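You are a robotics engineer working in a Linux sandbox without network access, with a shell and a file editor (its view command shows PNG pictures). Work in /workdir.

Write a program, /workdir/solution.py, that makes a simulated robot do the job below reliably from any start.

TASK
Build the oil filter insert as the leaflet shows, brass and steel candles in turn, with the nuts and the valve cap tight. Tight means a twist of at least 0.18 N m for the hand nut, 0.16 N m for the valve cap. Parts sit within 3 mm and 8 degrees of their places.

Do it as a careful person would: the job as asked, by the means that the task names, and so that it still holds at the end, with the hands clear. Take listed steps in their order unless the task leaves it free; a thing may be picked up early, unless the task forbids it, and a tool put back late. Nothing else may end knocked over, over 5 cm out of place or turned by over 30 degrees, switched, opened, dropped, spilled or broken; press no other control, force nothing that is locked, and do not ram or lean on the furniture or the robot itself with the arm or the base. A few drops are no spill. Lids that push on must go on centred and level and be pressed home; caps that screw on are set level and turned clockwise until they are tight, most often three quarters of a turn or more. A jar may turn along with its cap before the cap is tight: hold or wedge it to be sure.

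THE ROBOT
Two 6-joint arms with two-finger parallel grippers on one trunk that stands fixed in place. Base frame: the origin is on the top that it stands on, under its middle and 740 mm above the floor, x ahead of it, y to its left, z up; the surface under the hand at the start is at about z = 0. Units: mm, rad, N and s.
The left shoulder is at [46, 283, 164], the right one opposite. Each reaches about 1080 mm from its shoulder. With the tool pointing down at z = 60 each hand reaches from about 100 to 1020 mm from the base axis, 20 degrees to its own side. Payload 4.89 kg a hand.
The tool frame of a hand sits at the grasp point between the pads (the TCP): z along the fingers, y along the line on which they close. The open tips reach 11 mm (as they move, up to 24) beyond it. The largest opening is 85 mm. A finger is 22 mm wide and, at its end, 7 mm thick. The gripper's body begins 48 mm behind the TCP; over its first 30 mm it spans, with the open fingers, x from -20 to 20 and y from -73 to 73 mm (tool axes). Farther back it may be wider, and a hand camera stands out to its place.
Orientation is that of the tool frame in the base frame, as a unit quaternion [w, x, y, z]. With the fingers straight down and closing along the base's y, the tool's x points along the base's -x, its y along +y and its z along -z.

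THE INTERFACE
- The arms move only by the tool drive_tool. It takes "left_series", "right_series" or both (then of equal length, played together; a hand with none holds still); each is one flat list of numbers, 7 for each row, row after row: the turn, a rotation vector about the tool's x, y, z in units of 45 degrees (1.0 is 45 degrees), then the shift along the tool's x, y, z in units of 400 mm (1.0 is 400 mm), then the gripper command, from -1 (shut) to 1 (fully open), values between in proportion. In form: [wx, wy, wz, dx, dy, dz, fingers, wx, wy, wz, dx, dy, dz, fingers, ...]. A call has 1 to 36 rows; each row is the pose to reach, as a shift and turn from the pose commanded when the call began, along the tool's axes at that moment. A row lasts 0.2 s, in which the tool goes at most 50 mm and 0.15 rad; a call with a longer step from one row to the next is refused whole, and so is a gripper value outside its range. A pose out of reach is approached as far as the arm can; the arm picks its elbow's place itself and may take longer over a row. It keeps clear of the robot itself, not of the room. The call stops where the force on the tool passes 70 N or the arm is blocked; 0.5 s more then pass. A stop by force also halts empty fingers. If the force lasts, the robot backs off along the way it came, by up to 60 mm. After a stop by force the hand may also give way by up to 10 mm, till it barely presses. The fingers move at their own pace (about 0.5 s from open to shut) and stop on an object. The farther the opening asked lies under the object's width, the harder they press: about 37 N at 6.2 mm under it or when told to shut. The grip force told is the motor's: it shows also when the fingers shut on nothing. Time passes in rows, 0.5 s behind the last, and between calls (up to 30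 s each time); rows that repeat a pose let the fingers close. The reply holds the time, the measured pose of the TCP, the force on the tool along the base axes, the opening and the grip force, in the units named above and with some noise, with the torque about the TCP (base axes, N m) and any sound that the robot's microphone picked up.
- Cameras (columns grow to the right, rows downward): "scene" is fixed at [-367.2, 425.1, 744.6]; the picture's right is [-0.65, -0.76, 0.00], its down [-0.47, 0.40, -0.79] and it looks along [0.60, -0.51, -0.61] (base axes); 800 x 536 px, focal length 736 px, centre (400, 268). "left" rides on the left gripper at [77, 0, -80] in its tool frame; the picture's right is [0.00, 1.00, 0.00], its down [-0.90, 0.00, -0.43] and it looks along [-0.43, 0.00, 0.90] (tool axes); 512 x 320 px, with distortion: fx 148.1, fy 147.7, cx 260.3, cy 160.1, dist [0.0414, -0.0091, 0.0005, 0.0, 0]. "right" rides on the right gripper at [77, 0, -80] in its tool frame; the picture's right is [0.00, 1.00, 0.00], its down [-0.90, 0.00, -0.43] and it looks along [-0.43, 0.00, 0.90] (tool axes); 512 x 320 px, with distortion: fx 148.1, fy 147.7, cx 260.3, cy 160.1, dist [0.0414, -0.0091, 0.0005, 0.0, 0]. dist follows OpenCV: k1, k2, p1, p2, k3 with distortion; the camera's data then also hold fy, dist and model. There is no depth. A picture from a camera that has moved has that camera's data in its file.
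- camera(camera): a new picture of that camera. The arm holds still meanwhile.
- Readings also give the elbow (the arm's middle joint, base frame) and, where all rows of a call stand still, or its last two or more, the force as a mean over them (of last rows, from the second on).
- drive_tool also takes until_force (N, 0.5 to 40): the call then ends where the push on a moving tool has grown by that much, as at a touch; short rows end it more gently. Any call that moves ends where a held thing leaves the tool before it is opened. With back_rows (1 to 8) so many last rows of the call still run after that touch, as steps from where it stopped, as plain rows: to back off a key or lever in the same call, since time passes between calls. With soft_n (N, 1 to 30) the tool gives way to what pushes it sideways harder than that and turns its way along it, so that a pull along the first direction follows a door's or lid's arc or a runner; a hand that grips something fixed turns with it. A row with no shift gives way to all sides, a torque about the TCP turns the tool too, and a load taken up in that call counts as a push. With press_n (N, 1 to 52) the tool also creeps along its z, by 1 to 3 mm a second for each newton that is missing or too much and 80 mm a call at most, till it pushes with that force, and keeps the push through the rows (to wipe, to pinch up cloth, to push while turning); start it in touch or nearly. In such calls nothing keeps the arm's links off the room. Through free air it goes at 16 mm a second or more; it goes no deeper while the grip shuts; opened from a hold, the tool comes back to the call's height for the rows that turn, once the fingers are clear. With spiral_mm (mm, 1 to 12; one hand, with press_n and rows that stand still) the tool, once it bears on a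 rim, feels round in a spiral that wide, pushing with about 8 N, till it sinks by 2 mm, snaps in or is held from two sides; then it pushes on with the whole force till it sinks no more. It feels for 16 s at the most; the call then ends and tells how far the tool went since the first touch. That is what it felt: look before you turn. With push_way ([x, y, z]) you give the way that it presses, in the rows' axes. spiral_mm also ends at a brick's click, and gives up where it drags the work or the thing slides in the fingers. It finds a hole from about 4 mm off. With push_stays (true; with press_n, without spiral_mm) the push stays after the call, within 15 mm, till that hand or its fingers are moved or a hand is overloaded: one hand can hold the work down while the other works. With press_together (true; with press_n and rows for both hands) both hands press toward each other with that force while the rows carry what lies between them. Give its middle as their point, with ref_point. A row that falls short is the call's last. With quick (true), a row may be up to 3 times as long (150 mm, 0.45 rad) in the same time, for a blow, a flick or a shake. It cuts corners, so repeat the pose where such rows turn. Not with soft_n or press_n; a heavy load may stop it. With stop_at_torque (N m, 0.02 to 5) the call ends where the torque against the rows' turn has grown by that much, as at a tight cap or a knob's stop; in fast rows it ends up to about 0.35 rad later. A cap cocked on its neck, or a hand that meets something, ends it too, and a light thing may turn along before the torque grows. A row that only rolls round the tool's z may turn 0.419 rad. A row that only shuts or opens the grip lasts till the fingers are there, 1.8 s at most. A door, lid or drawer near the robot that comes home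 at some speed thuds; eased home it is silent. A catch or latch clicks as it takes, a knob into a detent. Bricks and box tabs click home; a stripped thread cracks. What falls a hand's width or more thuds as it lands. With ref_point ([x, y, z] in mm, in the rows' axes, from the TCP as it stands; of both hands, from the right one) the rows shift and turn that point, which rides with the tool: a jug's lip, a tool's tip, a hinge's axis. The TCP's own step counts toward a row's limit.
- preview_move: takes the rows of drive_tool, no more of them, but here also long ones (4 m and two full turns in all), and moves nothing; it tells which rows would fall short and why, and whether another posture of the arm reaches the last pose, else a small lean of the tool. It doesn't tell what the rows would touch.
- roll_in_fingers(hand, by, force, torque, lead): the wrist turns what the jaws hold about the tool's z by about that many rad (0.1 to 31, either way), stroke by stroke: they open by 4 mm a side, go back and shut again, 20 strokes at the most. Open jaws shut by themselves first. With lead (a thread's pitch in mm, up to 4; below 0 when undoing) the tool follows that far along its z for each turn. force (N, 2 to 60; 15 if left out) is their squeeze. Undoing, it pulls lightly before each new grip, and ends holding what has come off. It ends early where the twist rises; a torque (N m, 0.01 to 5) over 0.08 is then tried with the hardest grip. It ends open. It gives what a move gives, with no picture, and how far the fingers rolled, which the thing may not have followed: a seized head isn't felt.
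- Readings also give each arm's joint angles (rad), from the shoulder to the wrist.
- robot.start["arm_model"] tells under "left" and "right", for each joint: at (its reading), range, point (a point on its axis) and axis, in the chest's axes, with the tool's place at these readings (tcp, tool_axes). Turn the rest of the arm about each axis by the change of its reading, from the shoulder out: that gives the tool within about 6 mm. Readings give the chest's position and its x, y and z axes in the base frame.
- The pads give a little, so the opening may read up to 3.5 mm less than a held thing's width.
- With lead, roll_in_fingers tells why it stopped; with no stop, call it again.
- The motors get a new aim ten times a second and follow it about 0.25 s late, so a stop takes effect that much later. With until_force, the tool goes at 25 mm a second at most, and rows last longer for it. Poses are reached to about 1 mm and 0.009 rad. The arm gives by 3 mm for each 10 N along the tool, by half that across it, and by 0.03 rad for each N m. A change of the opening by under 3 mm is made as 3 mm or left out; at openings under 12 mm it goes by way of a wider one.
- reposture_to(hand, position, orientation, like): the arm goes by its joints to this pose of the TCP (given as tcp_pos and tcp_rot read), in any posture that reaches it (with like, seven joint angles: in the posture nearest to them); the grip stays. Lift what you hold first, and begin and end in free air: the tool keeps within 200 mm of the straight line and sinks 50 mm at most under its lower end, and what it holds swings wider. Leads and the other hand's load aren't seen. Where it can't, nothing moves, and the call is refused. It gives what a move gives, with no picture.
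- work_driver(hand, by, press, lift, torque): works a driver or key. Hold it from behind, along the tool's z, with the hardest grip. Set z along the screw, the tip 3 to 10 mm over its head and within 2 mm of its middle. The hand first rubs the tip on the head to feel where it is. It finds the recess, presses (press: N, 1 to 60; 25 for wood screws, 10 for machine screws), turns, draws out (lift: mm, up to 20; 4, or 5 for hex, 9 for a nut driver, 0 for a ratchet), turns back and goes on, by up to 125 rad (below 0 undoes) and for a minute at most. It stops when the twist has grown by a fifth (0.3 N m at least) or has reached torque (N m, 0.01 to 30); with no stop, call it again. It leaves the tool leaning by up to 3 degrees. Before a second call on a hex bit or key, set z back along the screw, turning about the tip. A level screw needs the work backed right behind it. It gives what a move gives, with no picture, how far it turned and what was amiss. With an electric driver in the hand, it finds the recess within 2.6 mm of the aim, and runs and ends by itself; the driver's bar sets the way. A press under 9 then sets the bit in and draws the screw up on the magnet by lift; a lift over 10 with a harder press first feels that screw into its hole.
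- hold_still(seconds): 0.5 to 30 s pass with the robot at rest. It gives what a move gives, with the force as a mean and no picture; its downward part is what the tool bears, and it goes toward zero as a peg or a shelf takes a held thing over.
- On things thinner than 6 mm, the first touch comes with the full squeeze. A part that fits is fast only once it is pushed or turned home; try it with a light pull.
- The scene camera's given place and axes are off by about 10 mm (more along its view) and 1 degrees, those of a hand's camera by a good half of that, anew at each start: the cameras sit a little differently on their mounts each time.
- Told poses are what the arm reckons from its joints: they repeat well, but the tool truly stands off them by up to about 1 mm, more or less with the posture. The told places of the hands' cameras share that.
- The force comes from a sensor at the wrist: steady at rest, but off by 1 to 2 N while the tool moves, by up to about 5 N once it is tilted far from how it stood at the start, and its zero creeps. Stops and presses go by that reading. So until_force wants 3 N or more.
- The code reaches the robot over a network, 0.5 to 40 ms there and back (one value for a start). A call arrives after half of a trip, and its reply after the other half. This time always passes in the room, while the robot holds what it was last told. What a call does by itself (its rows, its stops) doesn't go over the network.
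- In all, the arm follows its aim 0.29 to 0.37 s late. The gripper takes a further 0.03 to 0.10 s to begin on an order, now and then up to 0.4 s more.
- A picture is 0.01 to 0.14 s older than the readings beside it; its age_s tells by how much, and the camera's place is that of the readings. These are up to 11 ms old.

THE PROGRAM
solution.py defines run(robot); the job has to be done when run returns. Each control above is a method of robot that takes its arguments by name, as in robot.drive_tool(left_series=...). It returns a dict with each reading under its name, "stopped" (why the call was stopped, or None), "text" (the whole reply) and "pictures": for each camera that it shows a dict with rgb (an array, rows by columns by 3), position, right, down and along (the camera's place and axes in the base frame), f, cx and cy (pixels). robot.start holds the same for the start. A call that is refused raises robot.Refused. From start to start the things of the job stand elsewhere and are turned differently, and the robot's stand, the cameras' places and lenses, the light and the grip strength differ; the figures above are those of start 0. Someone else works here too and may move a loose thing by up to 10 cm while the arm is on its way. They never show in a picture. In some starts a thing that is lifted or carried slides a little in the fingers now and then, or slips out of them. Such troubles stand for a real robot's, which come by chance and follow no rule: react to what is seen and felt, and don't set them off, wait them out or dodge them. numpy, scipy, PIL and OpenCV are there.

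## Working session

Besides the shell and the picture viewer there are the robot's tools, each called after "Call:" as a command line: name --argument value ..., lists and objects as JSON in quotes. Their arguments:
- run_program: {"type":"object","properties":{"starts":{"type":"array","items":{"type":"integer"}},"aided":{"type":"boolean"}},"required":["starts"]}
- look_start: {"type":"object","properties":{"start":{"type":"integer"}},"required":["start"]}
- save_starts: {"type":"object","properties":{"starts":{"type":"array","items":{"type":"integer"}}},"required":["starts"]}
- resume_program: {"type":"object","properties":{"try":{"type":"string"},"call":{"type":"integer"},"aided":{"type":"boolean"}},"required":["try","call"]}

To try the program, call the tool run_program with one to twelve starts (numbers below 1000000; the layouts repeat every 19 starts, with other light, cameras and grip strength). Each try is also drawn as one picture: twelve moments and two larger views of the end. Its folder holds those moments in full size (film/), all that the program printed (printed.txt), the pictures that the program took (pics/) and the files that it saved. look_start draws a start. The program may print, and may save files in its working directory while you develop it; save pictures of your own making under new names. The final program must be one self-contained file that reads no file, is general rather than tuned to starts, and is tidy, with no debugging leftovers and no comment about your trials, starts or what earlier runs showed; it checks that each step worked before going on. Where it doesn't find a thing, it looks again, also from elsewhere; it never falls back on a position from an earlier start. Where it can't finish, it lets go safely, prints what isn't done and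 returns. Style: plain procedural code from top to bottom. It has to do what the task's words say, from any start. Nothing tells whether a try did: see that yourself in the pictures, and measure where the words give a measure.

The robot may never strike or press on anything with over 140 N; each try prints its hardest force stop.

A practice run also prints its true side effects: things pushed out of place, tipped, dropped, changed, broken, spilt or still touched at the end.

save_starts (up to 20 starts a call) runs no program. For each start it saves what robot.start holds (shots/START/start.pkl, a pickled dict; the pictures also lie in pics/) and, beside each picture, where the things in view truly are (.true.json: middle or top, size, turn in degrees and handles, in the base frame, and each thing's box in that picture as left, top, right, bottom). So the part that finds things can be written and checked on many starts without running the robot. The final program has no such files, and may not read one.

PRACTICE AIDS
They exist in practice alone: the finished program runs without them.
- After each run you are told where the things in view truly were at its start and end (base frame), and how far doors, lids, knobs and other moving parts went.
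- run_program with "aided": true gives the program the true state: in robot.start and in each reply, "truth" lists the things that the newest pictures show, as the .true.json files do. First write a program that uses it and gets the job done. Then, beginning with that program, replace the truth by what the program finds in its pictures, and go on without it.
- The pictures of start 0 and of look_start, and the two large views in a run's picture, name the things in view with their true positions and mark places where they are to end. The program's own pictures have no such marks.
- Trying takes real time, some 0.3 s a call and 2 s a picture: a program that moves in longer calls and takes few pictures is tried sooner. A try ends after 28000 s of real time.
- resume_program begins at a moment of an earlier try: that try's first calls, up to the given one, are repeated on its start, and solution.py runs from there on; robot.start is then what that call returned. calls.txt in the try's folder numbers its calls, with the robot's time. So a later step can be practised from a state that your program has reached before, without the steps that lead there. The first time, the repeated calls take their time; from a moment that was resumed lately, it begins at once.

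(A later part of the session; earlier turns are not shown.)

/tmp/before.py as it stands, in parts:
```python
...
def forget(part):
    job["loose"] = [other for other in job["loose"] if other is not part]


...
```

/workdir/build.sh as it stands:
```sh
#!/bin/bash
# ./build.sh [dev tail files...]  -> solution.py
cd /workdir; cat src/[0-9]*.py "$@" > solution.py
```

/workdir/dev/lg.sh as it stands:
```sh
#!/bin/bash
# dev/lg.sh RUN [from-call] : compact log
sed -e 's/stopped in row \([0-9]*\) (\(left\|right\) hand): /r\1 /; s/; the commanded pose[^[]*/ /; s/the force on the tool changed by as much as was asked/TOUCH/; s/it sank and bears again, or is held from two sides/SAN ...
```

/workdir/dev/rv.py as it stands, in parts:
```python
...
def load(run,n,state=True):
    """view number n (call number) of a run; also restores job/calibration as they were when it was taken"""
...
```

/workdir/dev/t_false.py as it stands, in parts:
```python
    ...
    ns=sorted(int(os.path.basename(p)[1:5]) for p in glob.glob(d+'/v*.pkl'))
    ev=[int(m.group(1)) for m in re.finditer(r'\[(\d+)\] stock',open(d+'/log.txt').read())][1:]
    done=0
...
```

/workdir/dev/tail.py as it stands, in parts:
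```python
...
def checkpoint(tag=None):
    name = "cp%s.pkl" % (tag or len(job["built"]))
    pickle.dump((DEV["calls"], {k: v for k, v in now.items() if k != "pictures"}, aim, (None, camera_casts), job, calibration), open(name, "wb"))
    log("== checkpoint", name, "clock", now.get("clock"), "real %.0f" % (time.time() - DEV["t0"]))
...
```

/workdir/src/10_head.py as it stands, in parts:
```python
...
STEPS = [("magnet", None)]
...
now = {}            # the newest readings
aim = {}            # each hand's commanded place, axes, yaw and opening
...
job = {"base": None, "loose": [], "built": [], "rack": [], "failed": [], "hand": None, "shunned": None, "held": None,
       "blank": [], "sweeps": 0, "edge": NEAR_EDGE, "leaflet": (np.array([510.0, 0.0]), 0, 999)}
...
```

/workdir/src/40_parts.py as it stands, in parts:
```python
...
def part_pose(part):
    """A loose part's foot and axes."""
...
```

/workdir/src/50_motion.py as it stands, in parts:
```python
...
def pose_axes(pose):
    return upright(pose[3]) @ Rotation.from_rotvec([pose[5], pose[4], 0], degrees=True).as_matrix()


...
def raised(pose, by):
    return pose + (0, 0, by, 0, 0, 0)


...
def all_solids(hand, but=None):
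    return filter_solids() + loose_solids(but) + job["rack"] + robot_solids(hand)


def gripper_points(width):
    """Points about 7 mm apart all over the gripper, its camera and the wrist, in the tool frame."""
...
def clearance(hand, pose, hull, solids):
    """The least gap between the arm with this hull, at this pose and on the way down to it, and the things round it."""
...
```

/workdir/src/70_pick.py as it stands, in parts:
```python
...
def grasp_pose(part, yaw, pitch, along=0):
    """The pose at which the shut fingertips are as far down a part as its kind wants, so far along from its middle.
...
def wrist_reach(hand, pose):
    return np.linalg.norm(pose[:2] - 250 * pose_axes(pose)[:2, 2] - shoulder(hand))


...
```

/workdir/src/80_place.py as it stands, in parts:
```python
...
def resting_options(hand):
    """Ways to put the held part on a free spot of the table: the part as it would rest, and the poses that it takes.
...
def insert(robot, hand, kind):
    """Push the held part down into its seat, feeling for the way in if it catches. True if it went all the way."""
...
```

Call:
run_program --starts '[67,68,69,70,71,72,73,74,75,76]'

```text
start 67: the program ran to its end; ended at 1299 s after 738 calls; force stops 0; side effects: none; picture: runs/044_start67/film.png
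truly, at the start (base frame, mm): filter base middle [180.0, -121.0, 63.0], turned 90.0 degrees; magnet core middle [323.0, -69.0, 35.0], turned -42.0 degrees; brass filter candle middle [271.0, 53.0, 50.0], turned -84.0 degrees; steel filter candle middle [236.0, -249.0, 50.0], turned -52.0 degrees; brass filter candle middle [404.0, -96.0, 50.0], turned -80.0 degrees; steel filter candle middle [309.0, -224.0, 50.0], turned -111.0 degrees; brass filter candle middle [313.0, 73.0, 50.0], turned -119.0 degrees; steel filter candle middle [356.0, -240.0, 50.0], turned -75.0 degrees; spacer tube middle [342.0, -3.0, 39.0], turned -110.0 degrees; thick washer middle [469.0, -68.0, 16.0], turned -90.0 degrees; spacer tube middle [437.0, 124.0, 39.0], turned -66.0 degrees; thick washer middle [469.0, -123.0, 16.0], turned -90.0 degrees; spacer tube middle [376.0, 244.0, 39.0], turned -118.0 degrees; thick washer middle [470.0, -178.0, 16.0], turned -90.0 degrees; filter top plate middle [244.0, -493.0, 17.0], turned 66.0 degrees; valve poppet middle [241.0, 136.0, 8.0], turned 102.0 degrees
truly, at the end (base frame, mm): filter base middle [180.0, -121.0, 63.0], turned 90.0 degrees; brass filter candle middle [232.0, -140.0, 59.0], turned 148.0 degrees; steel filter candle middle [138.0, -85.0, 59.0], turned -54.0 degrees; steel filter candle middle [170.0, -176.0, 59.0], turned -88.0 degrees; brass filter candle middle [137.0, -157.0, 59.0], turned -172.0 degrees; steel filter candle middle [233.0, -102.0, 59.0], turned -173.0 degrees; spacer tube middle [208.0, -73.0, 61.0], turned -74.0 degrees; filter top plate middle [180.0, -120.0, 117.0], turned 91.0 degrees; hand nut middle [208.0, -72.0, 117.0], turned -118.0 degrees; hand nut middle [124.0, -120.0, 117.0],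 turned 133.0 degrees; hand nut middle [208.0, -169.0, 117.0], turned 175.0 degrees; valve cap middle [180.0, -120.0, 135.0], turned 42.0 degrees
The filter insert is built; its nuts and cap are tight.

start 68: the program ran to its end; ended at 1072 s after 638 calls; force stops 0; side effects: none; picture: runs/044_start68/film.png
truly, at the start (base frame, mm): filter base middle [284.0, -74.0, 63.0], turned -96.0 degrees; magnet core middle [474.0, -228.0, 35.0], turned 81.0 degrees; brass filter candle middle [258.0, 48.0, 50.0], turned -102.0 degrees; steel filter candle middle [264.0, -213.0, 50.0], turned -55.0 degrees; brass filter candle middle [330.0, 40.0, 50.0], turned -93.0 degrees; steel filter candle middle [345.0, -209.0, 50.0], turned -67.0 degrees; brass filter candle middle [400.0, 67.0, 50.0], turned -79.0 degrees; steel filter candle middle [400.0, -140.0, 50.0], turned -107.0 degrees; spacer tube middle [358.0, 171.0, 39.0], turned -77.0 degrees; thick washer middle [461.0, 7.0, 16.0], turned -88.0 degrees; spacer tube middle [498.0, 180.0, 39.0], turned -106.0 degrees; thick washer middle [463.0, -48.0, 16.0], turned -88.0 degrees; spacer tube middle [424.0, 125.0, 39.0], turned -100.0 degrees; thick washer middle [466.0, -103.0, 16.0], turned -88.0 degrees; filter top plate middle [320.0, -353.0, 17.0], turned -161.0 degrees; valve poppet middle [511.0, 124.0, 8.0], turned 115.0 degrees
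truly, at the end (base frame, mm): filter base middle [284.0, -74.0, 63.0], turned -96.0 degrees; brass filter candle middle [330.0, -43.0, 59.0], turned 81.0 degrees; brass filter candle middle [287.0, -129.0, 59.0], turned 12.0 degrees; steel filter candle middle [229.0, -87.0, 59.0], turned -79.0 degrees; brass filter candle middle [234.0, -50.0, 59.0], turned -115.0 degrees; steel filter candle middle [322.0, -115.0, 59.0], turned 1.0 degrees; filter top plate middle [284.0, -74.0, 117.0], turned 144.0 degrees; hand nut middle [261.0, -23.0, 117.0], turned 27.0 degrees; hand nut middle [339.0, -80.0, 117.0], turned -133.0 degrees; hand nut middle [251.0, -119.0, 117.0], turned -17.0 degrees; valve cap middle [284.0, -74.0, 135.0], turned -41.0 degrees
The filter insert is built; its nuts and cap are tight.

start 69: the program ran to its end; ended at 1335 s after 828 calls; force stops 0; side effects: none; picture: runs/044_start69/film.png
truly, at the start (base frame, mm): filter base middle [326.0, -136.0, 63.0], turned -80.0 degrees; magnet core middle [434.0, -371.0, 35.0], turned -179.0 degrees; brass filter candle middle [144.0, -33.0, 50.0], turned -90.0 degrees; steel filter candle middle [240.0, -275.0, 50.0], turned -92.0 degrees; brass filter candle middle [310.0, 7.0, 50.0], turned -110.0 degrees; steel filter candle middle [344.0, -295.0, 50.0], turned -94.0 degrees; brass filter candle middle [396.0, -7.0, 50.0], turned -97.0 degrees; steel filter candle middle [305.0, -253.0, 50.0], turned -91.0 degrees; spacer tube middle [410.0, 66.0, 39.0], turned -88.0 degrees; thick washer middle [466.0, -104.0, 16.0], turned -87.0 degrees; spacer tube middle [341.0, 66.0, 39.0], turned -66.0 degrees; thick washer middle [469.0, -159.0, 16.0], turned -87.0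 degrees; spacer tube middle [403.0, 198.0, 39.0], turned -70.0 degrees; thick washer middle [472.0, -214.0, 16.0], turned -87.0 degrees; filter top plate middle [242.0, -441.0, 17.0], turned 65.0 degrees; valve poppet middle [505.0, 15.0, 8.0], turned -140.0 degrees
truly, at the end (base frame, mm): filter base middle [326.0, -137.0, 63.0], turned -80.0 degrees; brass filter candle middle [345.0, -189.0, 59.0], turned 29.0 degrees; steel filter candle middle [374.0, -165.0, 59.0], turned -168.0 degrees; brass filter candle middle [271.0, -127.0, 59.0], turned 9.0 degrees; steel filter candle middle [327.0, -80.0, 59.0], turned -39.0 degrees; brass filter candle middle [362.0, -93.0, 59.0], turned 146.0 degrees; steel filter candle middle [278.0, -165.0, 59.0], turned -53.0 degrees; filter top plate middle [327.0, -137.0, 117.0], turned 39.0 degrees; hand nut middle [290.0, -94.0, 117.0], turned 157.0 degrees; hand nut middle [307.0, -189.0, 117.0], turned 72.0 degrees; hand nut middle [381.0, -127.0, 117.0], turned 170.0 degrees; valve cap middle [327.0, -137.0, 135.0], turned 108.0 degrees
The filter insert is built; its nuts and cap are tight.

start 70: the program ran to its end; ended at 1200 s after 747 calls; force stops 0; side effects: none; picture: runs/044_start70/film.png
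truly, at the start (base frame, mm): filter base middle [320.0, 73.0, 63.0], turned 94.0 degrees; magnet core middle [468.0, -125.0, 35.0], turned -119.0 degrees; brass filter candle middle [222.0, 227.0, 50.0], turned -67.0 degrees; steel filter candle middle [144.0, -5.0, 50.0], turned -109.0 degrees; brass filter candle middle [352.0, 246.0, 50.0], turned -100.0 degrees; steel filter candle middle [290.0, -63.0, 50.0], turned -106.0 degrees; brass filter candle middle [401.0, 215.0, 50.0], turned -72.0 degrees; steel filter candle middle [404.0, -86.0, 50.0], turned -85.0 degrees; spacer tube middle [340.0, 190.0, 39.0], turned -58.0 degrees; thick washer middle [465.0, 130.0, 16.0], turned -90.0 degrees; spacer tube middle [458.0, 362.0, 39.0], turned -79.0 degrees; thick washer middle [465.0, 75.0, 16.0], turned -90.0 degrees; spacer tube middle [557.0, 366.0, 39.0], turned -97.0 degrees; thick washer middle [465.0, 20.0, 16.0], turned -90.0 degrees; filter top plate middle [194.0, -217.0, 17.0], turned -47.0 degrees; valve spring middle [91.0, 208.0, 10.0], turned 79.0 degrees
truly, at the end (base frame, mm): filter base middle [319.0, 73.0, 63.0], turned 94.0 degrees; brass filter candle middle [373.0, 57.0, 59.0], turned 101.0 degrees; steel filter candle middle [274.0, 106.0, 59.0], turned 134.0 degrees; brass filter candle middle [279.0, 34.0, 59.0], turned 55.0 degrees; steel filter candle middle [314.0, 17.0, 59.0], turned -130.0 degrees; brass filter candle middle [306.0, 128.0, 59.0], turned -91.0 degrees; steel filter candle middle [371.0, 95.0, 59.0], turned 173.0 degrees; thick washer middle [344.0, 123.0, 108.0], turned -110.0 degrees; spacer tube middle [263.0, 70.0, 61.0], turned -102.0 degrees; filter top plate middle [319.0, 73.0, 117.0], turned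 -26.0 degrees; hand nut middle [351.0, 26.0, 117.0], turned 30.0 degrees; hand nut middle [344.0, 123.0, 117.0], turned 129.0 degrees; hand nut middle [264.0, 69.0, 117.0], turned 86.0 degrees; valve cap middle [319.0, 73.0, 135.0], turned -44.0 degrees
The filter insert is built; its nuts and cap are tight.

start 71: the program ran to its end; ended at 1252 s after 739 calls; force stops 0; side effects: none; picture: runs/044_start71/film.png
truly, at the start (base frame, mm): filter base middle [223.0, -145.0, 63.0], turned -92.0 degrees; magnet core middle [166.0, -251.0, 35.0], turned 1.0 degrees; brass filter candle middle [230.0, -23.0, 50.0], turned -68.0 degrees; steel filter candle middle [330.0, -187.0, 50.0], turned -106.0 degrees; brass filter candle middle [377.0, -87.0, 50.0], turned -107.0 degrees; steel filter candle middle [300.0, -257.0, 50.0], turned -83.0 degrees; brass filter candle middle [319.0, 49.0, 50.0], turned -83.0 degrees; steel filter candle middle [401.0, -236.0, 50.0], turned -91.0 degrees; spacer tube middle [489.0, -11.0, 39.0], turned -92.0 degrees; thick washer middle [474.0, -132.0, 16.0], turned -89.0 degrees; spacer tube middle [370.0, 124.0, 39.0], turned -90.0 degrees; thick washer middle [475.0, -187.0, 16.0], turned -89.0 degrees; spacer tube middle [426.0, 121.0, 39.0], turned -114.0 degrees; thick washer middle [475.0, -242.0, 16.0], turned -89.0 degrees; filter top plate middle [241.0, -479.0, 17.0], turned 153.0 degrees; valve poppet middle [92.0, 191.0, 8.0], turned 19.0 degrees
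truly, at the end (base frame, mm): filter base middle [223.0, -145.0, 63.0], turned -92.0 degrees; brass filter candle middle [267.0, -111.0, 59.0], turned -21.0 degrees; steel filter candle middle [169.0, -163.0, 59.0], turned -89.0 degrees; brass filter candle middle [230.0, -201.0, 59.0], turned 85.0 degrees; steel filter candle middle [264.0, -184.0, 59.0], turned -26.0 degrees; brass filter candle middle [170.0, -124.0, 59.0], turned -41.0 degrees; steel filter candle middle [235.0, -91.0, 59.0], turned -129.0 degrees; thick washer middle [196.0, -97.0, 108.0], turned -76.0 degrees; filter top plate middle [223.0, -146.0, 117.0], turned 147.0 degrees; hand nut middle [196.0, -96.0, 117.0], turned 45.0 degrees; hand nut middle [279.0, -148.0, 117.0], turned 167.0 degrees; hand nut middle [193.0, -193.0, 117.0], turned -94.0 degrees; valve cap middle [223.0, -146.0, 135.0], turned 19.0 degrees
The filter insert is built; its nuts and cap are tight.

start 72: the program ran to its end; ended at 1100 s after 784 calls; force stops 0; side effects: none; picture: runs/044_start72/film.png
truly, at the start (base frame, mm): filter base middle [336.0, -148.0, 63.0], turned -90.0 degrees; magnet core middle [455.0, -358.0, 35.0], turned 25.0 degrees; brass filter candle middle [264.0, -44.0, 50.0], turned -86.0 degrees; steel filter candle middle [222.0, -279.0, 50.0], turned -107.0 degrees; brass filter candle middle [294.0, 16.0, 50.0], turned -118.0 degrees; steel filter candle middle [227.0, -155.0, 50.0], turned -95.0 degrees; brass filter candle middle [324.0, -36.0, 50.0], turned -79.0 degrees; steel filter candle middle [312.0, -288.0, 50.0], turned -101.0 degrees; spacer tube middle [344.0, 132.0, 39.0], turned -69.0 degrees; thick washer middle [467.0, -57.0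, 16.0], turned -90.0 degrees; spacer tube middle [383.0, 172.0, 39.0], turned -108.0 degrees; thick washer middle [467.0, -112.0, 16.0], turned -90.0 degrees; spacer tube middle [292.0, 187.0, 39.0], turned -127.0 degrees; thick washer middle [467.0, -167.0, 16.0], turned -90.0 degrees; filter top plate middle [287.0, -433.0, 17.0], turned -89.0 degrees; valve poppet middle [224.0, -4.0, 8.0], turned -26.0 degrees
truly, at the end (base frame, mm): filter base middle [336.0, -148.0, 63.0], turned -90.0 degrees; magnet core middle [336.0, -148.0, 45.0], turned 40.0 degrees; brass filter candle middle [284.0, -129.0, 60.0], turned -58.0 degrees; steel filter candle middle [379.0, -184.0, 60.0], turned 168.0 degrees; brass filter candle middle [379.0, -112.0, 60.0], turned 42.0 degrees; steel filter candle middle [346.0, -93.0, 60.0], turned -147.0 degrees; brass filter candle middle [346.0, -203.0, 60.0], turned 17.0 degrees; steel filter candle middle [284.0, -168.0, 60.0], turned -125.0 degrees; spacer tube middle [308.0, -99.0, 61.0], turned -74.0 degrees; thick washer middle [467.0, -57.0, 16.0], turned -90.0 degrees; spacer tube middle [309.0, -196.0, 61.0], turned 14.0 degrees; thick washer middle [467.0, -112.0, 16.0], turned -90.0 degrees; spacer tube middle [392.0, -147.0, 61.0], turned -144.0 degrees; thick washer middle [467.0, -167.0, 16.0], turned -90.0 degrees; filter top plate middle [284.0, -435.0, 17.0], turned -86.0 degrees; valve poppet middle [224.0, -4.0, 8.0], turned -26.0 degrees
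Not done: a plate could not be fitted. Not in place: plate, washer, washer, washer, nut, nut, nut, poppet, spring, cap.

start 73: the program ran to its end; ended at 1083 s after 630 calls; force stops 0; side effects: none; picture: runs/044_start73/film.png
truly, at the start (base frame, mm): filter base middle [277.0, -76.0, 63.0], turned 6.0 degrees; magnet core middle [479.0, -235.0, 35.0], turned -31.0 degrees; brass filter candle middle [186.0, 59.0, 50.0], turned -89.0 degrees; steel filter candle middle [165.0, -189.0, 50.0], turned -88.0 degrees; brass filter candle middle [283.0, 82.0, 50.0], turned -66.0 degrees; steel filter candle middle [262.0, -202.0, 50.0], turned -95.0 degrees; brass filter candle middle [401.0, 65.0, 50.0], turned -109.0 degrees; steel filter candle middle [375.0, -221.0, 50.0], turned -94.0 degrees; spacer tube middle [457.0, 115.0, 39.0], turned -72.0 degrees; thick washer middle [467.0, -24.0, 16.0], turned -94.0 degrees; spacer tube middle [507.0, 160.0, 39.0], turned -107.0 degrees; thick washer middle [464.0, -79.0, 16.0], turned -94.0 degrees; spacer tube middle [458.0, 261.0, 39.0], turned -57.0 degrees; thick washer middle [460.0, -134.0, 16.0], turned -94.0 degrees; filter top plate middle [298.0, -361.0, 17.0], turned 115.0 degrees; valve poppet middle [408.0, 114.0, 8.0], turned 120.0 degrees
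truly, at the end (base frame, mm): filter base middle [277.0, -77.0, 63.0], turned 6.0 degrees; brass filter candle middle [331.0, -62.0, 59.0], turned -22.0 degrees; steel filter candle middle [308.0, -30.0, 59.0], turned -87.0 degrees; brass filter candle middle [263.0, -131.0, 59.0], turned 44.0 degrees; steel filter candle middle [220.0, -72.0, 59.0], turned -92.0 degrees; brass filter candle middle [237.0, -37.0, 59.0], turned -165.0 degrees; steel filter candle middle [301.0, -128.0, 59.0], turned -66.0 degrees; spacer tube middle [231.0, -109.0, 61.0], turned -118.0 degrees; filter top plate middle [277.0, -77.0, 117.0], turned 126.0 degrees; valve spring middle [277.0, -77.0, 132.0], turned 118.0 degrees; hand nut middle [231.0, -109.0, 117.0], turned -130.0 degrees; hand nut middle [328.0, -100.0, 117.0], turned -72.0 degrees; hand nut middle [271.0, -21.0, 117.0], turned 139.0 degrees; valve cap middle [277.0, -77.0, 135.0], turned -96.0 degrees
The filter insert is built; its nuts and cap are tight.

start 74: the program ran to its end; ended at 1114 s after 655 calls; force stops 0; side effects: none; picture: runs/044_start74/film.png
truly, at the start (base frame, mm): filter base middle [313.0, -125.0, 63.0], turned -91.0 degrees; magnet core middle [432.0, -303.0, 35.0], turned 34.0 degrees; brass filter candle middle [153.0, -78.0, 50.0], turned -70.0 degrees; steel filter candle middle [186.0, -260.0, 50.0], turned -116.0 degrees; brass filter candle middle [298.0, 5.0, 50.0], turned -59.0 degrees; steel filter candle middle [264.0, -272.0, 50.0], turned -71.0 degrees; brass filter candle middle [404.0, -9.0, 50.0], turned -90.0 degrees; steel filter candle middle [317.0, -278.0, 50.0], turned -63.0 degrees; spacer tube middle [381.0, 111.0, 39.0],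 turned -107.0 degrees; thick washer middle [443.0, -84.0, 16.0], turned -88.0 degrees; spacer tube middle [434.0, 144.0, 39.0], turned -112.0 degrees; thick washer middle [445.0, -139.0, 16.0], turned -88.0 degrees; spacer tube middle [490.0, 160.0, 39.0], turned -114.0 degrees; thick washer middle [447.0, -194.0, 16.0], turned -88.0 degrees; filter top plate middle [350.0, -484.0, 17.0], turned 173.0 degrees; valve poppet middle [251.0, 82.0, 8.0], turned -41.0 degrees
truly, at the end (base frame, mm): filter base middle [313.0, -125.0, 63.0], turned -92.0 degrees; brass filter candle middle [357.0, -90.0, 59.0], turned 128.0 degrees; steel filter candle middle [325.0, -70.0, 59.0], turned -146.0 degrees; brass filter candle middle [321.0, -180.0, 59.0], turned 36.0 degrees; steel filter candle middle [354.0, -162.0, 59.0], turned -170.0 degrees; brass filter candle middle [261.0, -104.0, 59.0], turned -90.0 degrees; steel filter candle middle [259.0, -142.0, 59.0], turned -105.0 degrees; thick washer middle [287.0, -76.0, 108.0], turned -75.0 degrees; filter top plate middle [313.0, -125.0, 117.0], turned 148.0 degrees; hand nut middle [286.0, -75.0, 117.0], turned 44.0 degrees; hand nut middle [283.0, -172.0, 117.0], turned -97.0 degrees; hand nut middle [369.0, -127.0, 117.0], turned -166.0 degrees; valve cap middle [313.0, -125.0, 135.0], turned 146.0 degrees
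The filter insert is built; its nuts and cap are tight.

start 75: the program ran to its end; ended at 1203 s after 704 calls; force stops 0; side effects: none; picture: runs/044_start75/film.png
truly, at the start (base frame, mm): filter base middle [334.0, -129.0, 63.0], turned -93.0 degrees; magnet core middle [463.0, -265.0, 35.0], turned 158.0 degrees; brass filter candle middle [216.0, -113.0, 50.0], turned -62.0 degrees; steel filter candle middle [252.0, -306.0, 50.0], turned -81.0 degrees; brass filter candle middle [261.0, -3.0, 50.0], turned -89.0 degrees; steel filter candle middle [313.0, -287.0, 50.0], turned -103.0 degrees; brass filter candle middle [359.0, 35.0, 50.0], turned -60.0 degrees; steel filter candle middle [415.0, -288.0, 50.0], turned -111.0 degrees; spacer tube middle [297.0, 82.0, 39.0], turned -90.0 degrees; thick washer middle [465.0, -70.0, 16.0], turned -90.0 degrees; spacer tube middle [487.0, 113.0, 39.0], turned -79.0 degrees; thick washer middle [465.0, -125.0, 16.0], turned -90.0 degrees; spacer tube middle [322.0, 241.0, 39.0], turned -93.0 degrees; thick washer middle [465.0, -180.0, 16.0], turned -90.0 degrees; filter top plate middle [314.0, -440.0, 17.0], turned -154.0 degrees; valve poppet middle [572.0, 102.0, 8.0], turned -97.0 degrees
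truly, at the end (base frame, mm): filter base middle [334.0, -129.0, 63.0], turned -92.0 degrees; brass filter candle middle [379.0, -95.0, 59.0], turned -107.0 degrees; steel filter candle middle [347.0, -75.0, 59.0], turned -43.0 degrees; brass filter candle middle [283.0, -107.0, 59.0], turned -163.0 degrees; steel filter candle middle [375.0, -167.0, 59.0], turned -23.0 degrees; brass filter candle middle [342.0, -185.0, 59.0], turned 54.0 degrees; steel filter candle middle [281.0, -146.0, 59.0], turned -52.0 degrees; spacer tube middle [309.0, -80.0, 61.0], turned -41.0 degrees; thick washer middle [390.0, -132.0, 108.0], turned 38.0 degrees; filter top plate middle [334.0, -130.0, 117.0], turned 148.0 degrees; valve poppet middle [334.0, -129.0, 114.0], turned -99.0 degrees; hand nut middle [390.0, -132.0, 117.0], turned -130.0 degrees; hand nut middle [308.0, -80.0, 117.0], turned 175.0 degrees; hand nut middle [304.0, -177.0, 117.0], turned 37.0 degrees; valve cap middle [334.0, -130.0, 135.0], turned -46.0 degrees
The filter insert is built; its nuts and cap are tight.

start 76: the program ran to its end; ended at 1033 s after 618 calls; force stops 0; side effects: none; picture: runs/044_start76/film.png
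truly, at the start (base frame, mm): filter base middle [309.0, -119.0, 63.0], turned -96.0 degrees; magnet core middle [448.0, -292.0, 35.0], turned 142.0 degrees; brass filter candle middle [232.0, 3.0, 50.0], turned -91.0 degrees; steel filter candle middle [307.0, -290.0, 50.0], turned -99.0 degrees; brass filter candle middle [312.0, 20.0, 50.0], turned -65.0 degrees; steel filter candle middle [244.0, -238.0, 50.0], turned -105.0 degrees; brass filter candle middle [401.0, -8.0, 50.0], turned -94.0 degrees; steel filter candle middle [378.0, -308.0, 50.0], turned -68.0 degrees; spacer tube middle [508.0, -26.0, 39.0], turned -118.0 degrees; thick washer middle [455.0, -104.0, 16.0], turned -93.0 degrees; spacer tube middle [300.0, 65.0, 39.0], turned -61.0 degrees; thick washer middle [452.0, -159.0, 16.0], turned -93.0 degrees; spacer tube middle [325.0, 232.0, 39.0], turned -96.0 degrees; thick washer middle [449.0, -213.0, 16.0], turned -93.0 degrees; filter top plate middle [256.0, -448.0, 17.0], turned 154.0 degrees; valve poppet middle [186.0, 13.0, 8.0], turned -67.0 degrees
truly, at the end (base frame, mm): filter base middle [309.0, -119.0, 63.0], turned -96.0 degrees; brass filter candle middle [314.0, -175.0, 59.0], turned 29.0 degrees; steel filter candle middle [348.0, -160.0, 59.0], turned 13.0 degrees; brass filter candle middle [356.0, -87.0, 59.0], turned -29.0 degrees; steel filter candle middle [325.0, -65.0, 59.0], turned -69.0 degrees; brass filter candle middle [259.0, -94.0, 59.0], turned -122.0 degrees; steel filter candle middle [255.0, -133.0, 59.0], turned -121.0 degrees; thick washer middle [366.0, -125.0, 108.0], turned 80.0 degrees; spacer tube middle [287.0, -69.0, 61.0], turned -14.0 degrees; thick washer middle [287.0, -68.0, 108.0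], turned -87.0 degrees; filter top plate middle [310.0, -119.0, 117.0], turned 144.0 degrees; hand nut middle [287.0, -68.0, 117.0], turned 25.0 degrees; hand nut middle [365.0, -125.0, 117.0], turned -46.0 degrees; hand nut middle [277.0, -164.0, 117.0], turned -122.0 degrees; valve cap middle [310.0, -119.0, 135.0], turned 167.0 degrees
The filter insert is built; its nuts and cap are tight.
```

```bash
cd /workdir; ls runs/044_start72; ls runs/044_start72/pics | wc -l; sed -n '255,345p' runs/044_start72/calls.txt | cut -c1-150
```

```text
calls.txt
film
film.png
pics
printed.txt
solution.py
440
255 395.6 s drive_tool
256 396.8 s drive_tool
257 397.0 s preview_move
258 402.0 s drive_tool
259 402.1 s camera
260 404.1 s drive_tool
261 407.8 s drive_tool
262 413.2 s drive_tool
263 414.7 s drive_tool
264 416.1 s drive_tool
265 417.4 s drive_tool
266 417.4 s camera
267 422.9 s drive_tool
268 423.0 s preview_move
269 426.8 s drive_tool
270 426.9 s camera
271 432.0 s drive_tool
272 432.1 s camera
273 434.6 s drive_tool
274 435.6 s drive_tool
275 436.9 s drive_tool
276 439.7 s drive_tool
277 440.7 s drive_tool
278 442.2 s drive_tool
279 443.6 s drive_tool
280 443.6 s preview_move
281 446.7 s drive_tool
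282 446.7 s camera
283 446.8 s preview_move
284 450.0 s drive_tool
285 450.1 s camera
286 450.1 s preview_move
287 452.1 s drive_tool
288 452.2 s camera
289 452.2 s preview_move
290 454.5 s drive_tool
291 454.5 s camera
292 454.6 s preview_move
293 456.2 s drive_tool
294 456.3 s camera
295 456.3 s preview_move
296 458.0 s drive_tool
297 458.0 s camera
298 458.1 s preview_move
299 461.7 s drive_tool
300 461.7 s camera
301 465.2 s drive_tool
302 465.2 s preview_move
303 470.1 s drive_tool
304 470.1 s camera
305 470.2 s preview_move
306 473.4 s drive_tool
307 473.5 s camera
308 473.5 s preview_move
309 475.6 s drive_tool
310 475.6 s camera
311 475.6 s preview_move
312 477.9 s drive_tool
313 477.9 s camera
314 478.0 s preview_move
315 479.6 s drive_tool
316 479.7 s camera
317 479.7 s preview_move
318 481.4 s drive_tool
319 481.4 s camera
320 481.4 s preview_move
321 485.1 s drive_tool
322 485.1 s camera
323 494.7 s drive_tool
324 494.8 s preview_move
325 498.6 s drive_tool
326 498.7 s camera
327 503.9 s drive_tool
328 503.9 s camera
329 506.4 s drive_tool
330 507.4 s drive_tool
331 508.7 s drive_tool
332 511.6 s drive_tool
333 512.6 s drive_tool
334 514.0 s drive_tool
335 515.5 s drive_tool
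336 515.5 s preview_move
337 518.6 s drive_tool
338 518.6 s camera
339 518.6 s preview_move
340 521.9 s drive_tool
341 521.9 s camera
342 522.0 s preview_move
343 524.0 s drive_tool
344 524.1 s camera
345 524.1 s preview_move
```

View /workdir/runs/044_start72/film.png

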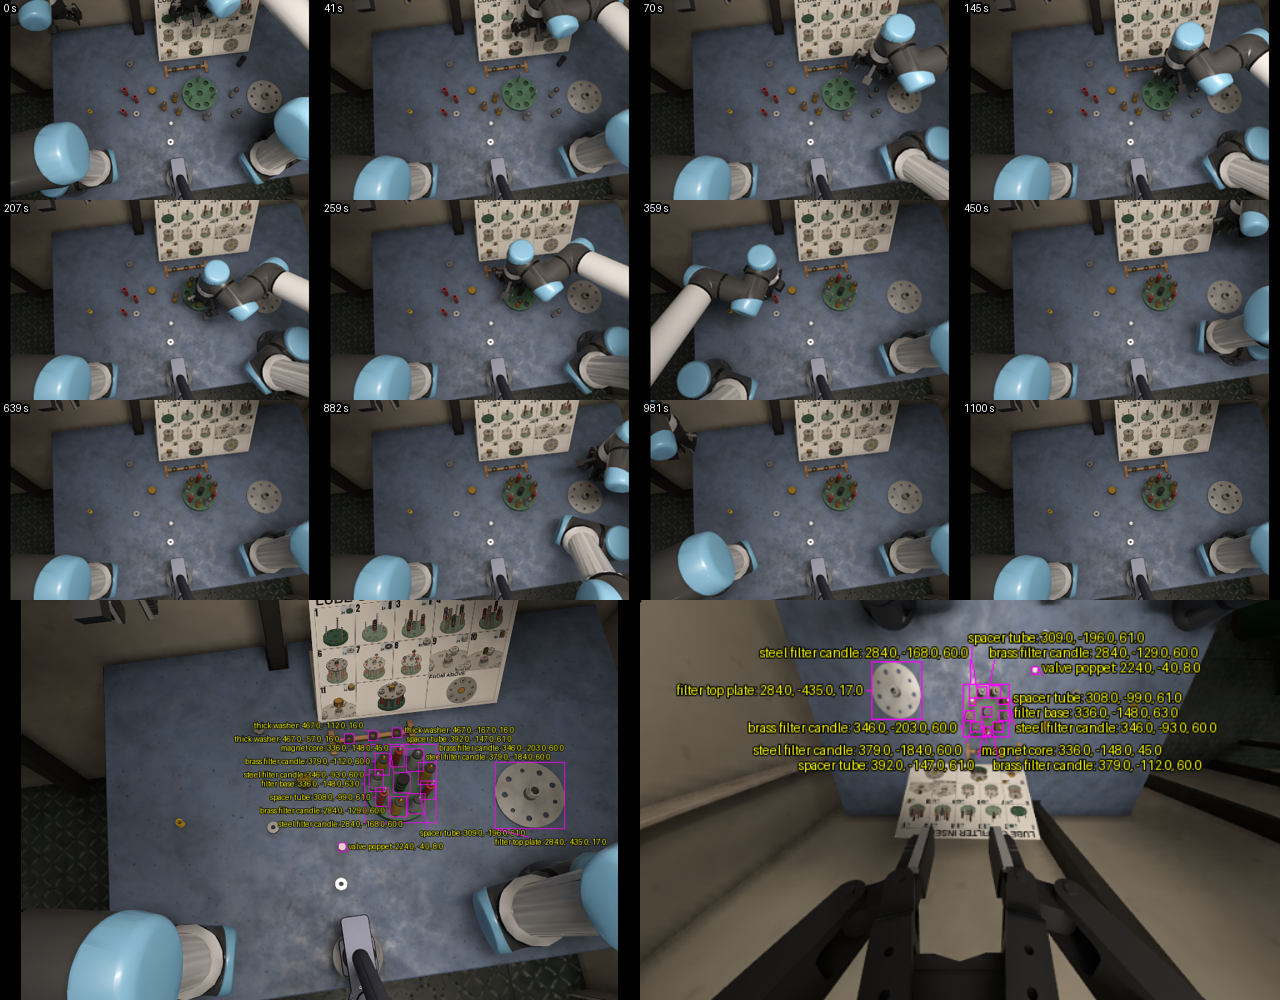

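```bash
cd /workdir && grep -H -E "grasp plate|set down \{'kind': 'plate'" runs/0{25,27,29,43}*/log.txt | sed -e "s/runs\///; s/\/log.txt//; s/'kind': //; s/'rest.*False}//" | cut -c1-150 | grep -E "set down|0\. +-?[0-9]+\.[0-9]* *\]|[0-9] +-?[1-9][0-9]\. " | grep -vE " 0\. +0\. +\]" | head -30; ls runs/044_start72/pics | sed -n '1,4p;150,156p'; cat runs/044_start72/pics/$(ls runs/044_start72/pics | grep json | sed -n 77p)
```

```text
025_start27:[265] grasp plate [ 261.3  -429.53] None right [-4.01 15.    0.  ] 41.00 score 9.24 refused 0
025_start27:[275] set down {'plate', 'place': array([ 440., -400.]), 'rest': 0.0, 'way': None} [ 445.32 -401.63   34.    -17.44   15.17    0.06] [ 439
025_start33:[282] grasp plate [ 241.27 -478.94] None right [17.74 25.    0.  ] 41.00 score 8.88 refused 0
025_start33:[292] set down {'plate', 'place': array([ 360., -400.]), 'rest': 0.0, 'way': None} [ 370.45 -398.66   34.4     7.56   25.13   -0.08] [ 359
025_start34:[265] grasp plate [ 287.38 -433.2 ] None right [-9.05 15.    0.  ] 41.00 score 10.75 refused 0
025_start34:[275] set down {'plate', 'place': array([ 420., -360.]), 'rest': 0.0, 'way': None} [ 425.91 -361.29   33.9   -11.91   15.     -0.07] [ 420
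027_start38:[293] grasp plate [ 256.14 -448.62] None right [-10.45  15.     0.  ] 41.00 score 8.88 refused 0
027_start38:[303] set down {'plate', 'place': array([ 440., -400.]), 'rest': 0.0, 'way': None} [ 446.03 -401.69   33.79  -17.44   14.75    0.32] [ 439
027_start41:[267] grasp plate [ 302.65 -435.58] None right [-6.83 15.    0.  ] 41.00 score 10.76 refused 0
027_start41:[277] set down {'plate', 'place': array([ 440., -400.]), 'rest': 0.0, 'way': None} [ 446.25 -402.06   33.    -17.44   15.08   -0.15] [ 439
027_start47:[286] grasp plate [ 187.62 -271.87] None left [71.35 15.    0.  ] 41.00 score 11.04 refused 5
027_start47:[296] set down {'plate', 'place': array([460., 400.]), 'rest': 0.0, 'way': None} [461.44 405.83  33.7   76.53  15.25  -0.07] [459.36 399.8
027_start48:[267] grasp plate [ 243.01 -492.36] None right [-4.09 25.    0.  ] 41.00 score 8.59 refused 0
027_start48:[277] set down {'plate', 'place': array([ 420., -380.]), 'rest': 0.0, 'way': None} [ 429.   -382.3    34.4   -15.2    24.84    0.22] [ 419
027_start51:[351] grasp plate [ 165.98 -268.15] None right [29.18 25.    0.  ] 41.00 score 8.68 refused 6
027_start51:[361] set down {'plate', 'place': array([ 380., -180.]), 'rest': 0.0, 'way': None} [ 390.22 -176.65   33.2    17.45   24.76    0.21] [ 380
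029_start0:[576] grasp plate [ 256.43 -448.81] None right [-0.41 25.    0.  ] 41.00 score 8.67 refused 0
029_start0:[586] set down {'plate', 'place': array([ 440., -400.]),  [ 443.65 -399.28   33.5    12.56   24.82   -0.15] [ 440.17 -400.42    0.41] True
029_start12:[344] grasp plate [ 242.04 -441.52] None right [-3.26 25.    0.  ] 41.00 score 8.65 refused 0
029_start12:[354] set down {'plate', 'place': array([ 440., -400.]),  [ 443.02 -400.92   34.    -17.44   24.84    0.04] [ 440.15 -399.69    0.2 ] True
029_start14:[480] grasp plate [ 241.03 -479.65] None right [ 7.51 25.    0.  ] 41.00 score 8.86 refused 0
029_start14:[490] set down {'plate', 'place': array([ 360., -400.]),  [ 361.82 -399.74   34.2     7.56   25.01    0.03] [ 359.24 -400.17   -0.1 ] True
029_start9:[365] grasp plate [ 187.8  -272.97] None left [71.33 15.    0.  ] 41.00 score 10.83 refused 5
029_start9:[375] set down {'plate', 'place': array([460., 400.]),  [459.63 397.97  33.5   76.53  15.11  -0.2 ] [459.89 399.76   1.5 ] True
043_start57:[290] grasp plate [ 256.18 -448.54] None right [-0.41 25.    0.  ] 41.00 score 8.67 refused 0
043_start57:[300] set down {'plate', 'place': array([ 440., -400.]),  [ 442.34 -399.57   33.9    12.56   25.07   -0.15] [ 439.82 -400.66    1.5 ] True
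043_start60:[352] grasp plate [ 303.67 -434.89] None right [-36.51  15.     0.  ] 41.00 score 10.76 refused 0
043_start60:[362] set down {'plate', 'place': array([ 440., -400.]),  [ 438.42 -398.29   32.9   -47.44   14.9    -0.02] [ 439.9  -399.39    0.3 ] True
043_start65:[292] grasp plate [ 261.81 -429.63] None right [-3.9 25.   0. ] 41.00 score 8.71 refused 0
043_start65:[302] set down {'plate', 'place': array([ 420., -400.]),  [ 421.68 -400.53   34.2   -18.47   24.96    0.06] [ 419.18 -400.04    0.01] True
000_left.json
000_left.png
000_right.json
000_right.png
305_right.png
307_right.json
307_right.png
317_right.json
317_right.png
321_right.json
321_right.png
{"position": [339.9, -322.4, 259.5], "right": [1.0, 0.0026, -0.0015], "down": [0.0031, -0.9005, 0.435], "along": [-0.0003, -0.435, -0.9005], "f": 148.1, "cx": 260.3, "cy": 160.1, "fy": 147.7, "dist": [0.0414, -0.0091, 0.0005, 0.0, 0], "model": "radial", "age_s": 0.033}
```

```bash
cd /workdir && cat > /tmp/t.py <<'E'
import sys,re,time; sys.path.insert(0,'/workdir/dev')
from rv import *
from itertools import islice
S.log=lambda *a:None
def state(run):
    c,n,a,m,j,cal=pickle.load(open(f'/workdir/runs/{run}/cp10.pkl','rb'))
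    S.now.update(n); S.aim.update(a); S.job.update(j); S.job.setdefault('blank',[])
    for p in S.job['loose']: p.setdefault('way',None); p.setdefault('flipped',False); p.setdefault('doubt',False)
    part=[p for p in S.job['loose'] if p['kind']=='plate'][0]
    return part
def hold(part,hand,yaw,pitch):
    pose=S.grasp_pose(part,yaw,pitch); axes=S.pose_axes(pose); foot,own=S.part_pose(part)
    S.forget(part); S.job['hand']=hand; S.aim[hand]['pose']=S.raised(pose,20); S.aim[hand]['width']=0
    S.job['held']={'kind':'plate','foot':axes.T@(foot-pose[:3]),'axes':axes.T@own}
if __name__=='__main__':
  for yaw,pitch in ((-9,15),(-9,25)):
    part=state('025_start34'); print(S.job['leaflet'],S.job['edge'],[(p['kind'],p['place'].round()) for p in S.job['loose']])
    hold(part,'right',yaw,pitch)
    hull,solids=S.gripper_points(41),S.all_solids('right')
    best={}
    for p,poses in S.resting_options('right'):
        r=S.wrist_reach('right',poses[0]); g=S.clearance('right',poses[0],hull,solids) if 270<r<800 else -99
        k=tuple(p['place']); best[k]=max(best.get(k,-99),g)
    print(len(best),[(int(k[0]),int(k[1]),round(v)) for k,v in best.items()])
E
python3 /tmp/t.py
```

```text
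(array([ 516., -208.]), 0, 212) -720.0 [('plate', array([ 287., -433.])), ('nut', array([146.,   9.])), ('cap', array([381.,  56.])), ('nut', array([287., 137.])), ('poppet', array([224.,  -5.])), ('nut', array([522., 143.])), ('spring', array([325., 337.])), ('washer', array([467., -56.])), ('washer', array([ 467., -111.])), ('washer', array([ 467., -166.]))]
60 [(460, -400, 30), (460, -380, 30), (460, -360, 32), (440, -360, 50), (440, -380, 48), (440, -400, 49), (420, -360, 67), (420, -380, 65), (420, -400, 67), (400, -360, 67), (400, -380, 67), (400, -400, 67), (380, -380, 67), (380, -400, 67), (460, -340, 34), (440, -340, 52), (360, -380, 67), (360, -400, 67), (380, -360, 67), (420, -340, 67), (340, -380, 67), (340, -400, 67), (320, -400, 67), (320, -380, 67), (360, -360, 67), (300, -400, 67), (300, -380, 67), (340, -360, 67), (400, -340, 67), (320, -360, 67), (300, -360, 67), (280, -360, 55), (440, -320, 54), (420, -320, 57), (380, -340, 62), (460, -320, 37), (280, -380, 50), (280, -400, 47), (360, -340, 60), (400, -320, 58), (340, -340, 61), (280, -340, 54), (260, -340, 40), (320, -340, 64), (300, -340, 57), (380, -320, 50), (260, -360, 33), (240, -320, -99), (260, -380, -99), (260, -320, 44), (260, -400, -99), (280, -320, 46), (220, -300, -99), (180, -260, -99), (240, -340, -99), (200, -280, -99), (240, -300, 37), (180, -240, 41), (200, -260, 37), (240, -360, -99)]
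(array([ 516., -208.]), 0, 212) -720.0 [('plate', array([ 287., -433.])), ('nut', array([146.,   9.])), ('cap', array([381.,  56.])), ('nut', array([287., 137.])), ('poppet', array([224.,  -5.])), ('nut', array([522., 143.])), ('spring', array([325., 337.])), ('washer', array([467., -56.])), ('washer', array([ 467., -111.])), ('washer', array([ 467., -166.]))]
60 [(460, -400, 33), (460, -380, 32), (460, -360, 31), (440, -360, 49), (440, -380, 47), (440, -400, 45), (420, -360, 60), (420, -380, 61), (420, -400, 60), (400, -360, 61), (400, -380, 61), (400, -400, 61), (380, -380, 61), (380, -400, 61), (460, -340, 30), (440, -340, 48), (360, -380, 61), (360, -400, 61), (380, -360, 61), (420, -340, 60), (340, -380, 61), (340, -400, 61), (320, -400, 61), (320, -380, 61), (360, -360, 61), (300, -400, 61), (300, -380, 61), (340, -360, 61), (400, -340, 61), (320, -360, 61), (300, -360, 61), (280, -360, 61), (440, -320, 47), (420, -320, 60), (380, -340, 61), (460, -320, 29), (280, -380, 61), (280, -400, 61), (360, -340, 61), (400, -320, 55), (340, -340, 61), (280, -340, 61), (260, -340, 61), (320, -340, 61), (300, -340, 61), (380, -320, 54), (260, -360, 61), (240, -320, 48), (260, -380, 61), (260, -320, 53), (260, -400, 61), (280, -320, 56), (220, -300, 44), (180, -260, 45), (240, -340, 60), (200, -280, 30), (240, -300, 43), (180, -240, 44), (200, -260, 33), (240, -360, 59)]
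```

```bash
cd /workdir && cat > dev/x.py <<'E'
del STEPS[11:]
_set_down = set_down
def set_down(robot, hand):
    checkpoint("sd")
    r = _set_down(robot, hand)
    if not r: raise RuntimeError("stop here")
    return r
E
./build.sh dev/tail.py dev/x.py
```

```text
(no output)
```

Call:
run_program --starts '[72]'

```text
start 72: the program crashed; ended at 469 s after 297 calls; force stops 0; side effects: none; picture: runs/045_start72/film.png
truly, at the start (base frame, mm): filter base middle [336.0, -148.0, 63.0], turned -90.0 degrees; magnet core middle [455.0, -358.0, 35.0], turned 25.0 degrees; brass filter candle middle [264.0, -44.0, 50.0], turned -86.0 degrees; steel filter candle middle [222.0, -279.0, 50.0], turned -107.0 degrees; brass filter candle middle [294.0, 16.0, 50.0], turned -118.0 degrees; steel filter candle middle [227.0, -155.0, 50.0], turned -95.0 degrees; brass filter candle middle [324.0, -36.0, 50.0], turned -79.0 degrees; steel filter candle middle [312.0, -288.0, 50.0], turned -101.0 degrees; spacer tube middle [344.0, 132.0, 39.0], turned -69.0 degrees; thick washer middle [467.0, -57.0, 16.0], turned -90.0 degrees; spacer tube middle [383.0, 172.0, 39.0], turned -108.0 degrees; thick washer middle [467.0, -112.0, 16.0], turned -90.0 degrees; spacer tube middle [292.0, 187.0, 39.0], turned -127.0 degrees; thick washer middle [467.0, -167.0, 16.0], turned -90.0 degrees; filter top plate middle [287.0, -433.0, 17.0], turned -89.0 degrees; valve poppet middle [224.0, -4.0, 8.0], turned -26.0 degrees
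truly, at the end (base frame, mm): filter base middle [336.0, -148.0, 63.0], turned -90.0 degrees; magnet core middle [336.0, -147.0, 45.0], turned -20.0 degrees; brass filter candle middle [284.0, -129.0, 60.0], turned -58.0 degrees; steel filter candle middle [380.0, -183.0, 60.0], turned 168.0 degrees; brass filter candle middle [379.0, -111.0, 60.0], turned -148.0 degrees; steel filter candle middle [346.0, -92.0, 60.0], turned -147.0 degrees; brass filter candle middle [347.0, -203.0, 60.0], turned 17.0 degrees; steel filter candle middle [284.0, -168.0, 60.0], turned -125.0 degrees; spacer tube middle [308.0, -100.0, 61.0], turned -74.0 degrees; thick washer middle [467.0, -57.0, 16.0], turned -90.0 degrees; spacer tube middle [309.0, -196.0, 61.0], turned 14.0 degrees; thick washer middle [467.0, -112.0, 16.0], turned -90.0 degrees; spacer tube middle [393.0, -147.0, 61.0], turned -145.0 degrees; thick washer middle [467.0, -167.0, 16.0], turned -90.0 degrees; filter top plate middle [287.0, -433.0, 17.0], turned -89.0 degrees; valve poppet middle [224.0, -4.0, 8.0], turned -26.0 degrees
Traceback (most recent call last):
  File "solution.py", line 1778, in run
    try: _run(Counted(robot))
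         ~~~~^^^^^^^^^^^^^^^^
  File "solution.py", line 1734, in run
    trouble = build(robot) if begin(robot) else "the filter base was not found"
              ~~~~~^^^^^^^
  File "solution.py", line 1709, in build
    if not fit_part(robot, kind, degrees):
           ~~~~~~~~^^^^^^^^^^^^^^^^^^^^^^
  File "solution.py", line 1676, in fit_part
    inserted = fetch(robot, kind) and bring_over(robot, job["hand"], kind, degrees) and insert(robot, job["hand"], kind)
               ~~~~~^^^^^^^^^^^^^
  File "solution.py", line 1639, in fetch
    if not set_down(robot, job["hand"]):
           ~~~~~~~~^^^^^^^^^^^^^^^^^^^^
  File "solution.py", line 1792, in set_down
    if not r: raise RuntimeError("stop here")
              ^^^^^^^^^^^^^^^^^^^^^^^^^^^^^^^
RuntimeError: stop here
```

```bash
cd /workdir && cp /tmp/solution_044.py solution.py; W=170 dev/lg.sh 045_start72 0 80 | grep -E "room|rack|calib"; W=170 dev/lg.sh 045_start72 266 | uniq -c | head -30
```

```text
[45] room -728.00 (array([ 516., -208.]), -2, 212)
[60] calibrated right [ 336.28 -148.1 0.5 ] 0.92 [ 0.95 -0.69 -1.25 -0.57 1.56 -0.01]
[76] calibrated left [ 336.29 -148.41 0.52] 0.84 [-8.35 2.3 -8.32 -0.79 1.17 -1.12]
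[76] room -720.00 (array([ 516., -208.]), -1, 212)
[76] rack 0.70 [ 466. -112.] [ 0. 168.]
      1 [266] seated spacer [ 307.89 -100.07 22. ] 0.58
      1 [266] filter [0.22 0.1 0.48] 0.69
      1 [266] == checkpoint cp9.pkl clock 410.50 real 458
      1 [267] grasp spacer [383.13 171.33] None left [-128.54 0. 0. ] 30.00 score 14.25 refused 0
      1 [269] seen [-0.24 0.19] None 0.65
      1 [271] seen [-0.12 0.02] None 0.78
      1 [273] shut 17.60 44.80 [ 0.05 -0. 79.9 ]
      1 [275] place spacer 240 -7 gap 7.30
      1 [277] held spacer [ 0.08 0.18 0.25 -0.03 0.24 0. ] 0.58 other [ 0.09 -0.37 1.62 0.34 5.4 0. ] 0.65
      1 [277] filter [ 0.67 0.18 -0.22] 0.52
      1 [278] off [ 309.68 -197.14 130.86]
      1 [279] first [ 309.38 -196.94 111.16] [-0.7, -0.4, -0.1]
      1 [280] second [ 309.18 -196.64 21.76] [-1.6, 0.2, 4.6]
      1 [284] seated spacer [ 309.04 -196.9 22. ] 0.81
      1 [284] filter [-0.39 -0.16 0.8 ] 0.67
      1 [284] == checkpoint cp10.pkl clock 442.10 real 500
      1 [286] grasp plate [ 286.9 -433.2] None right [-9.15 15. 0. ] 41.00 score 10.74 refused 0
      1 [288] seen [-0.11 0.28] None 0.99
      1 [290] seen [-0.2 0.13] None 0.92
      1 [292] shut 29.60 45.00 [-10.46 0. 32.29]
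      1 [293] == checkpoint cpsd.pkl clock 461.60 real 518
      1 [293] no room on the way right [ 458.4 -399.42 33.9 -16.53 15.09 0.17]
      1 [293] no room on the way right [ 458.33 -400.3 33.9 13.47 15.09 0.17]
      1 [293] no room on the way right [ 458.9 -398.7 33.9 -46.53 15.09 0.17]
      1 [293] no room on the way right [ 458.7 -401.1 33.9 43.47 15.09 0.17]
      1 [293] no room on the way right [ 459.7 -398.33 33.9 -76.53 15.09 0.17]
      1 [293] no room on the way right [ 459.42 -401.6 33.9 73.47 15.09 0.17]
      1 [293] no room on the way right [ 460.58 -398.4 33.9 -106.53 15.09 0.17]
      1 [293] no room on the way right [ 460.3 -401.67 33.9 103.47 15.09 0.17]
      1 [293] no room on the way right [ 461.3 -398.9 33.9 -136.53 15.09 0.17]
```

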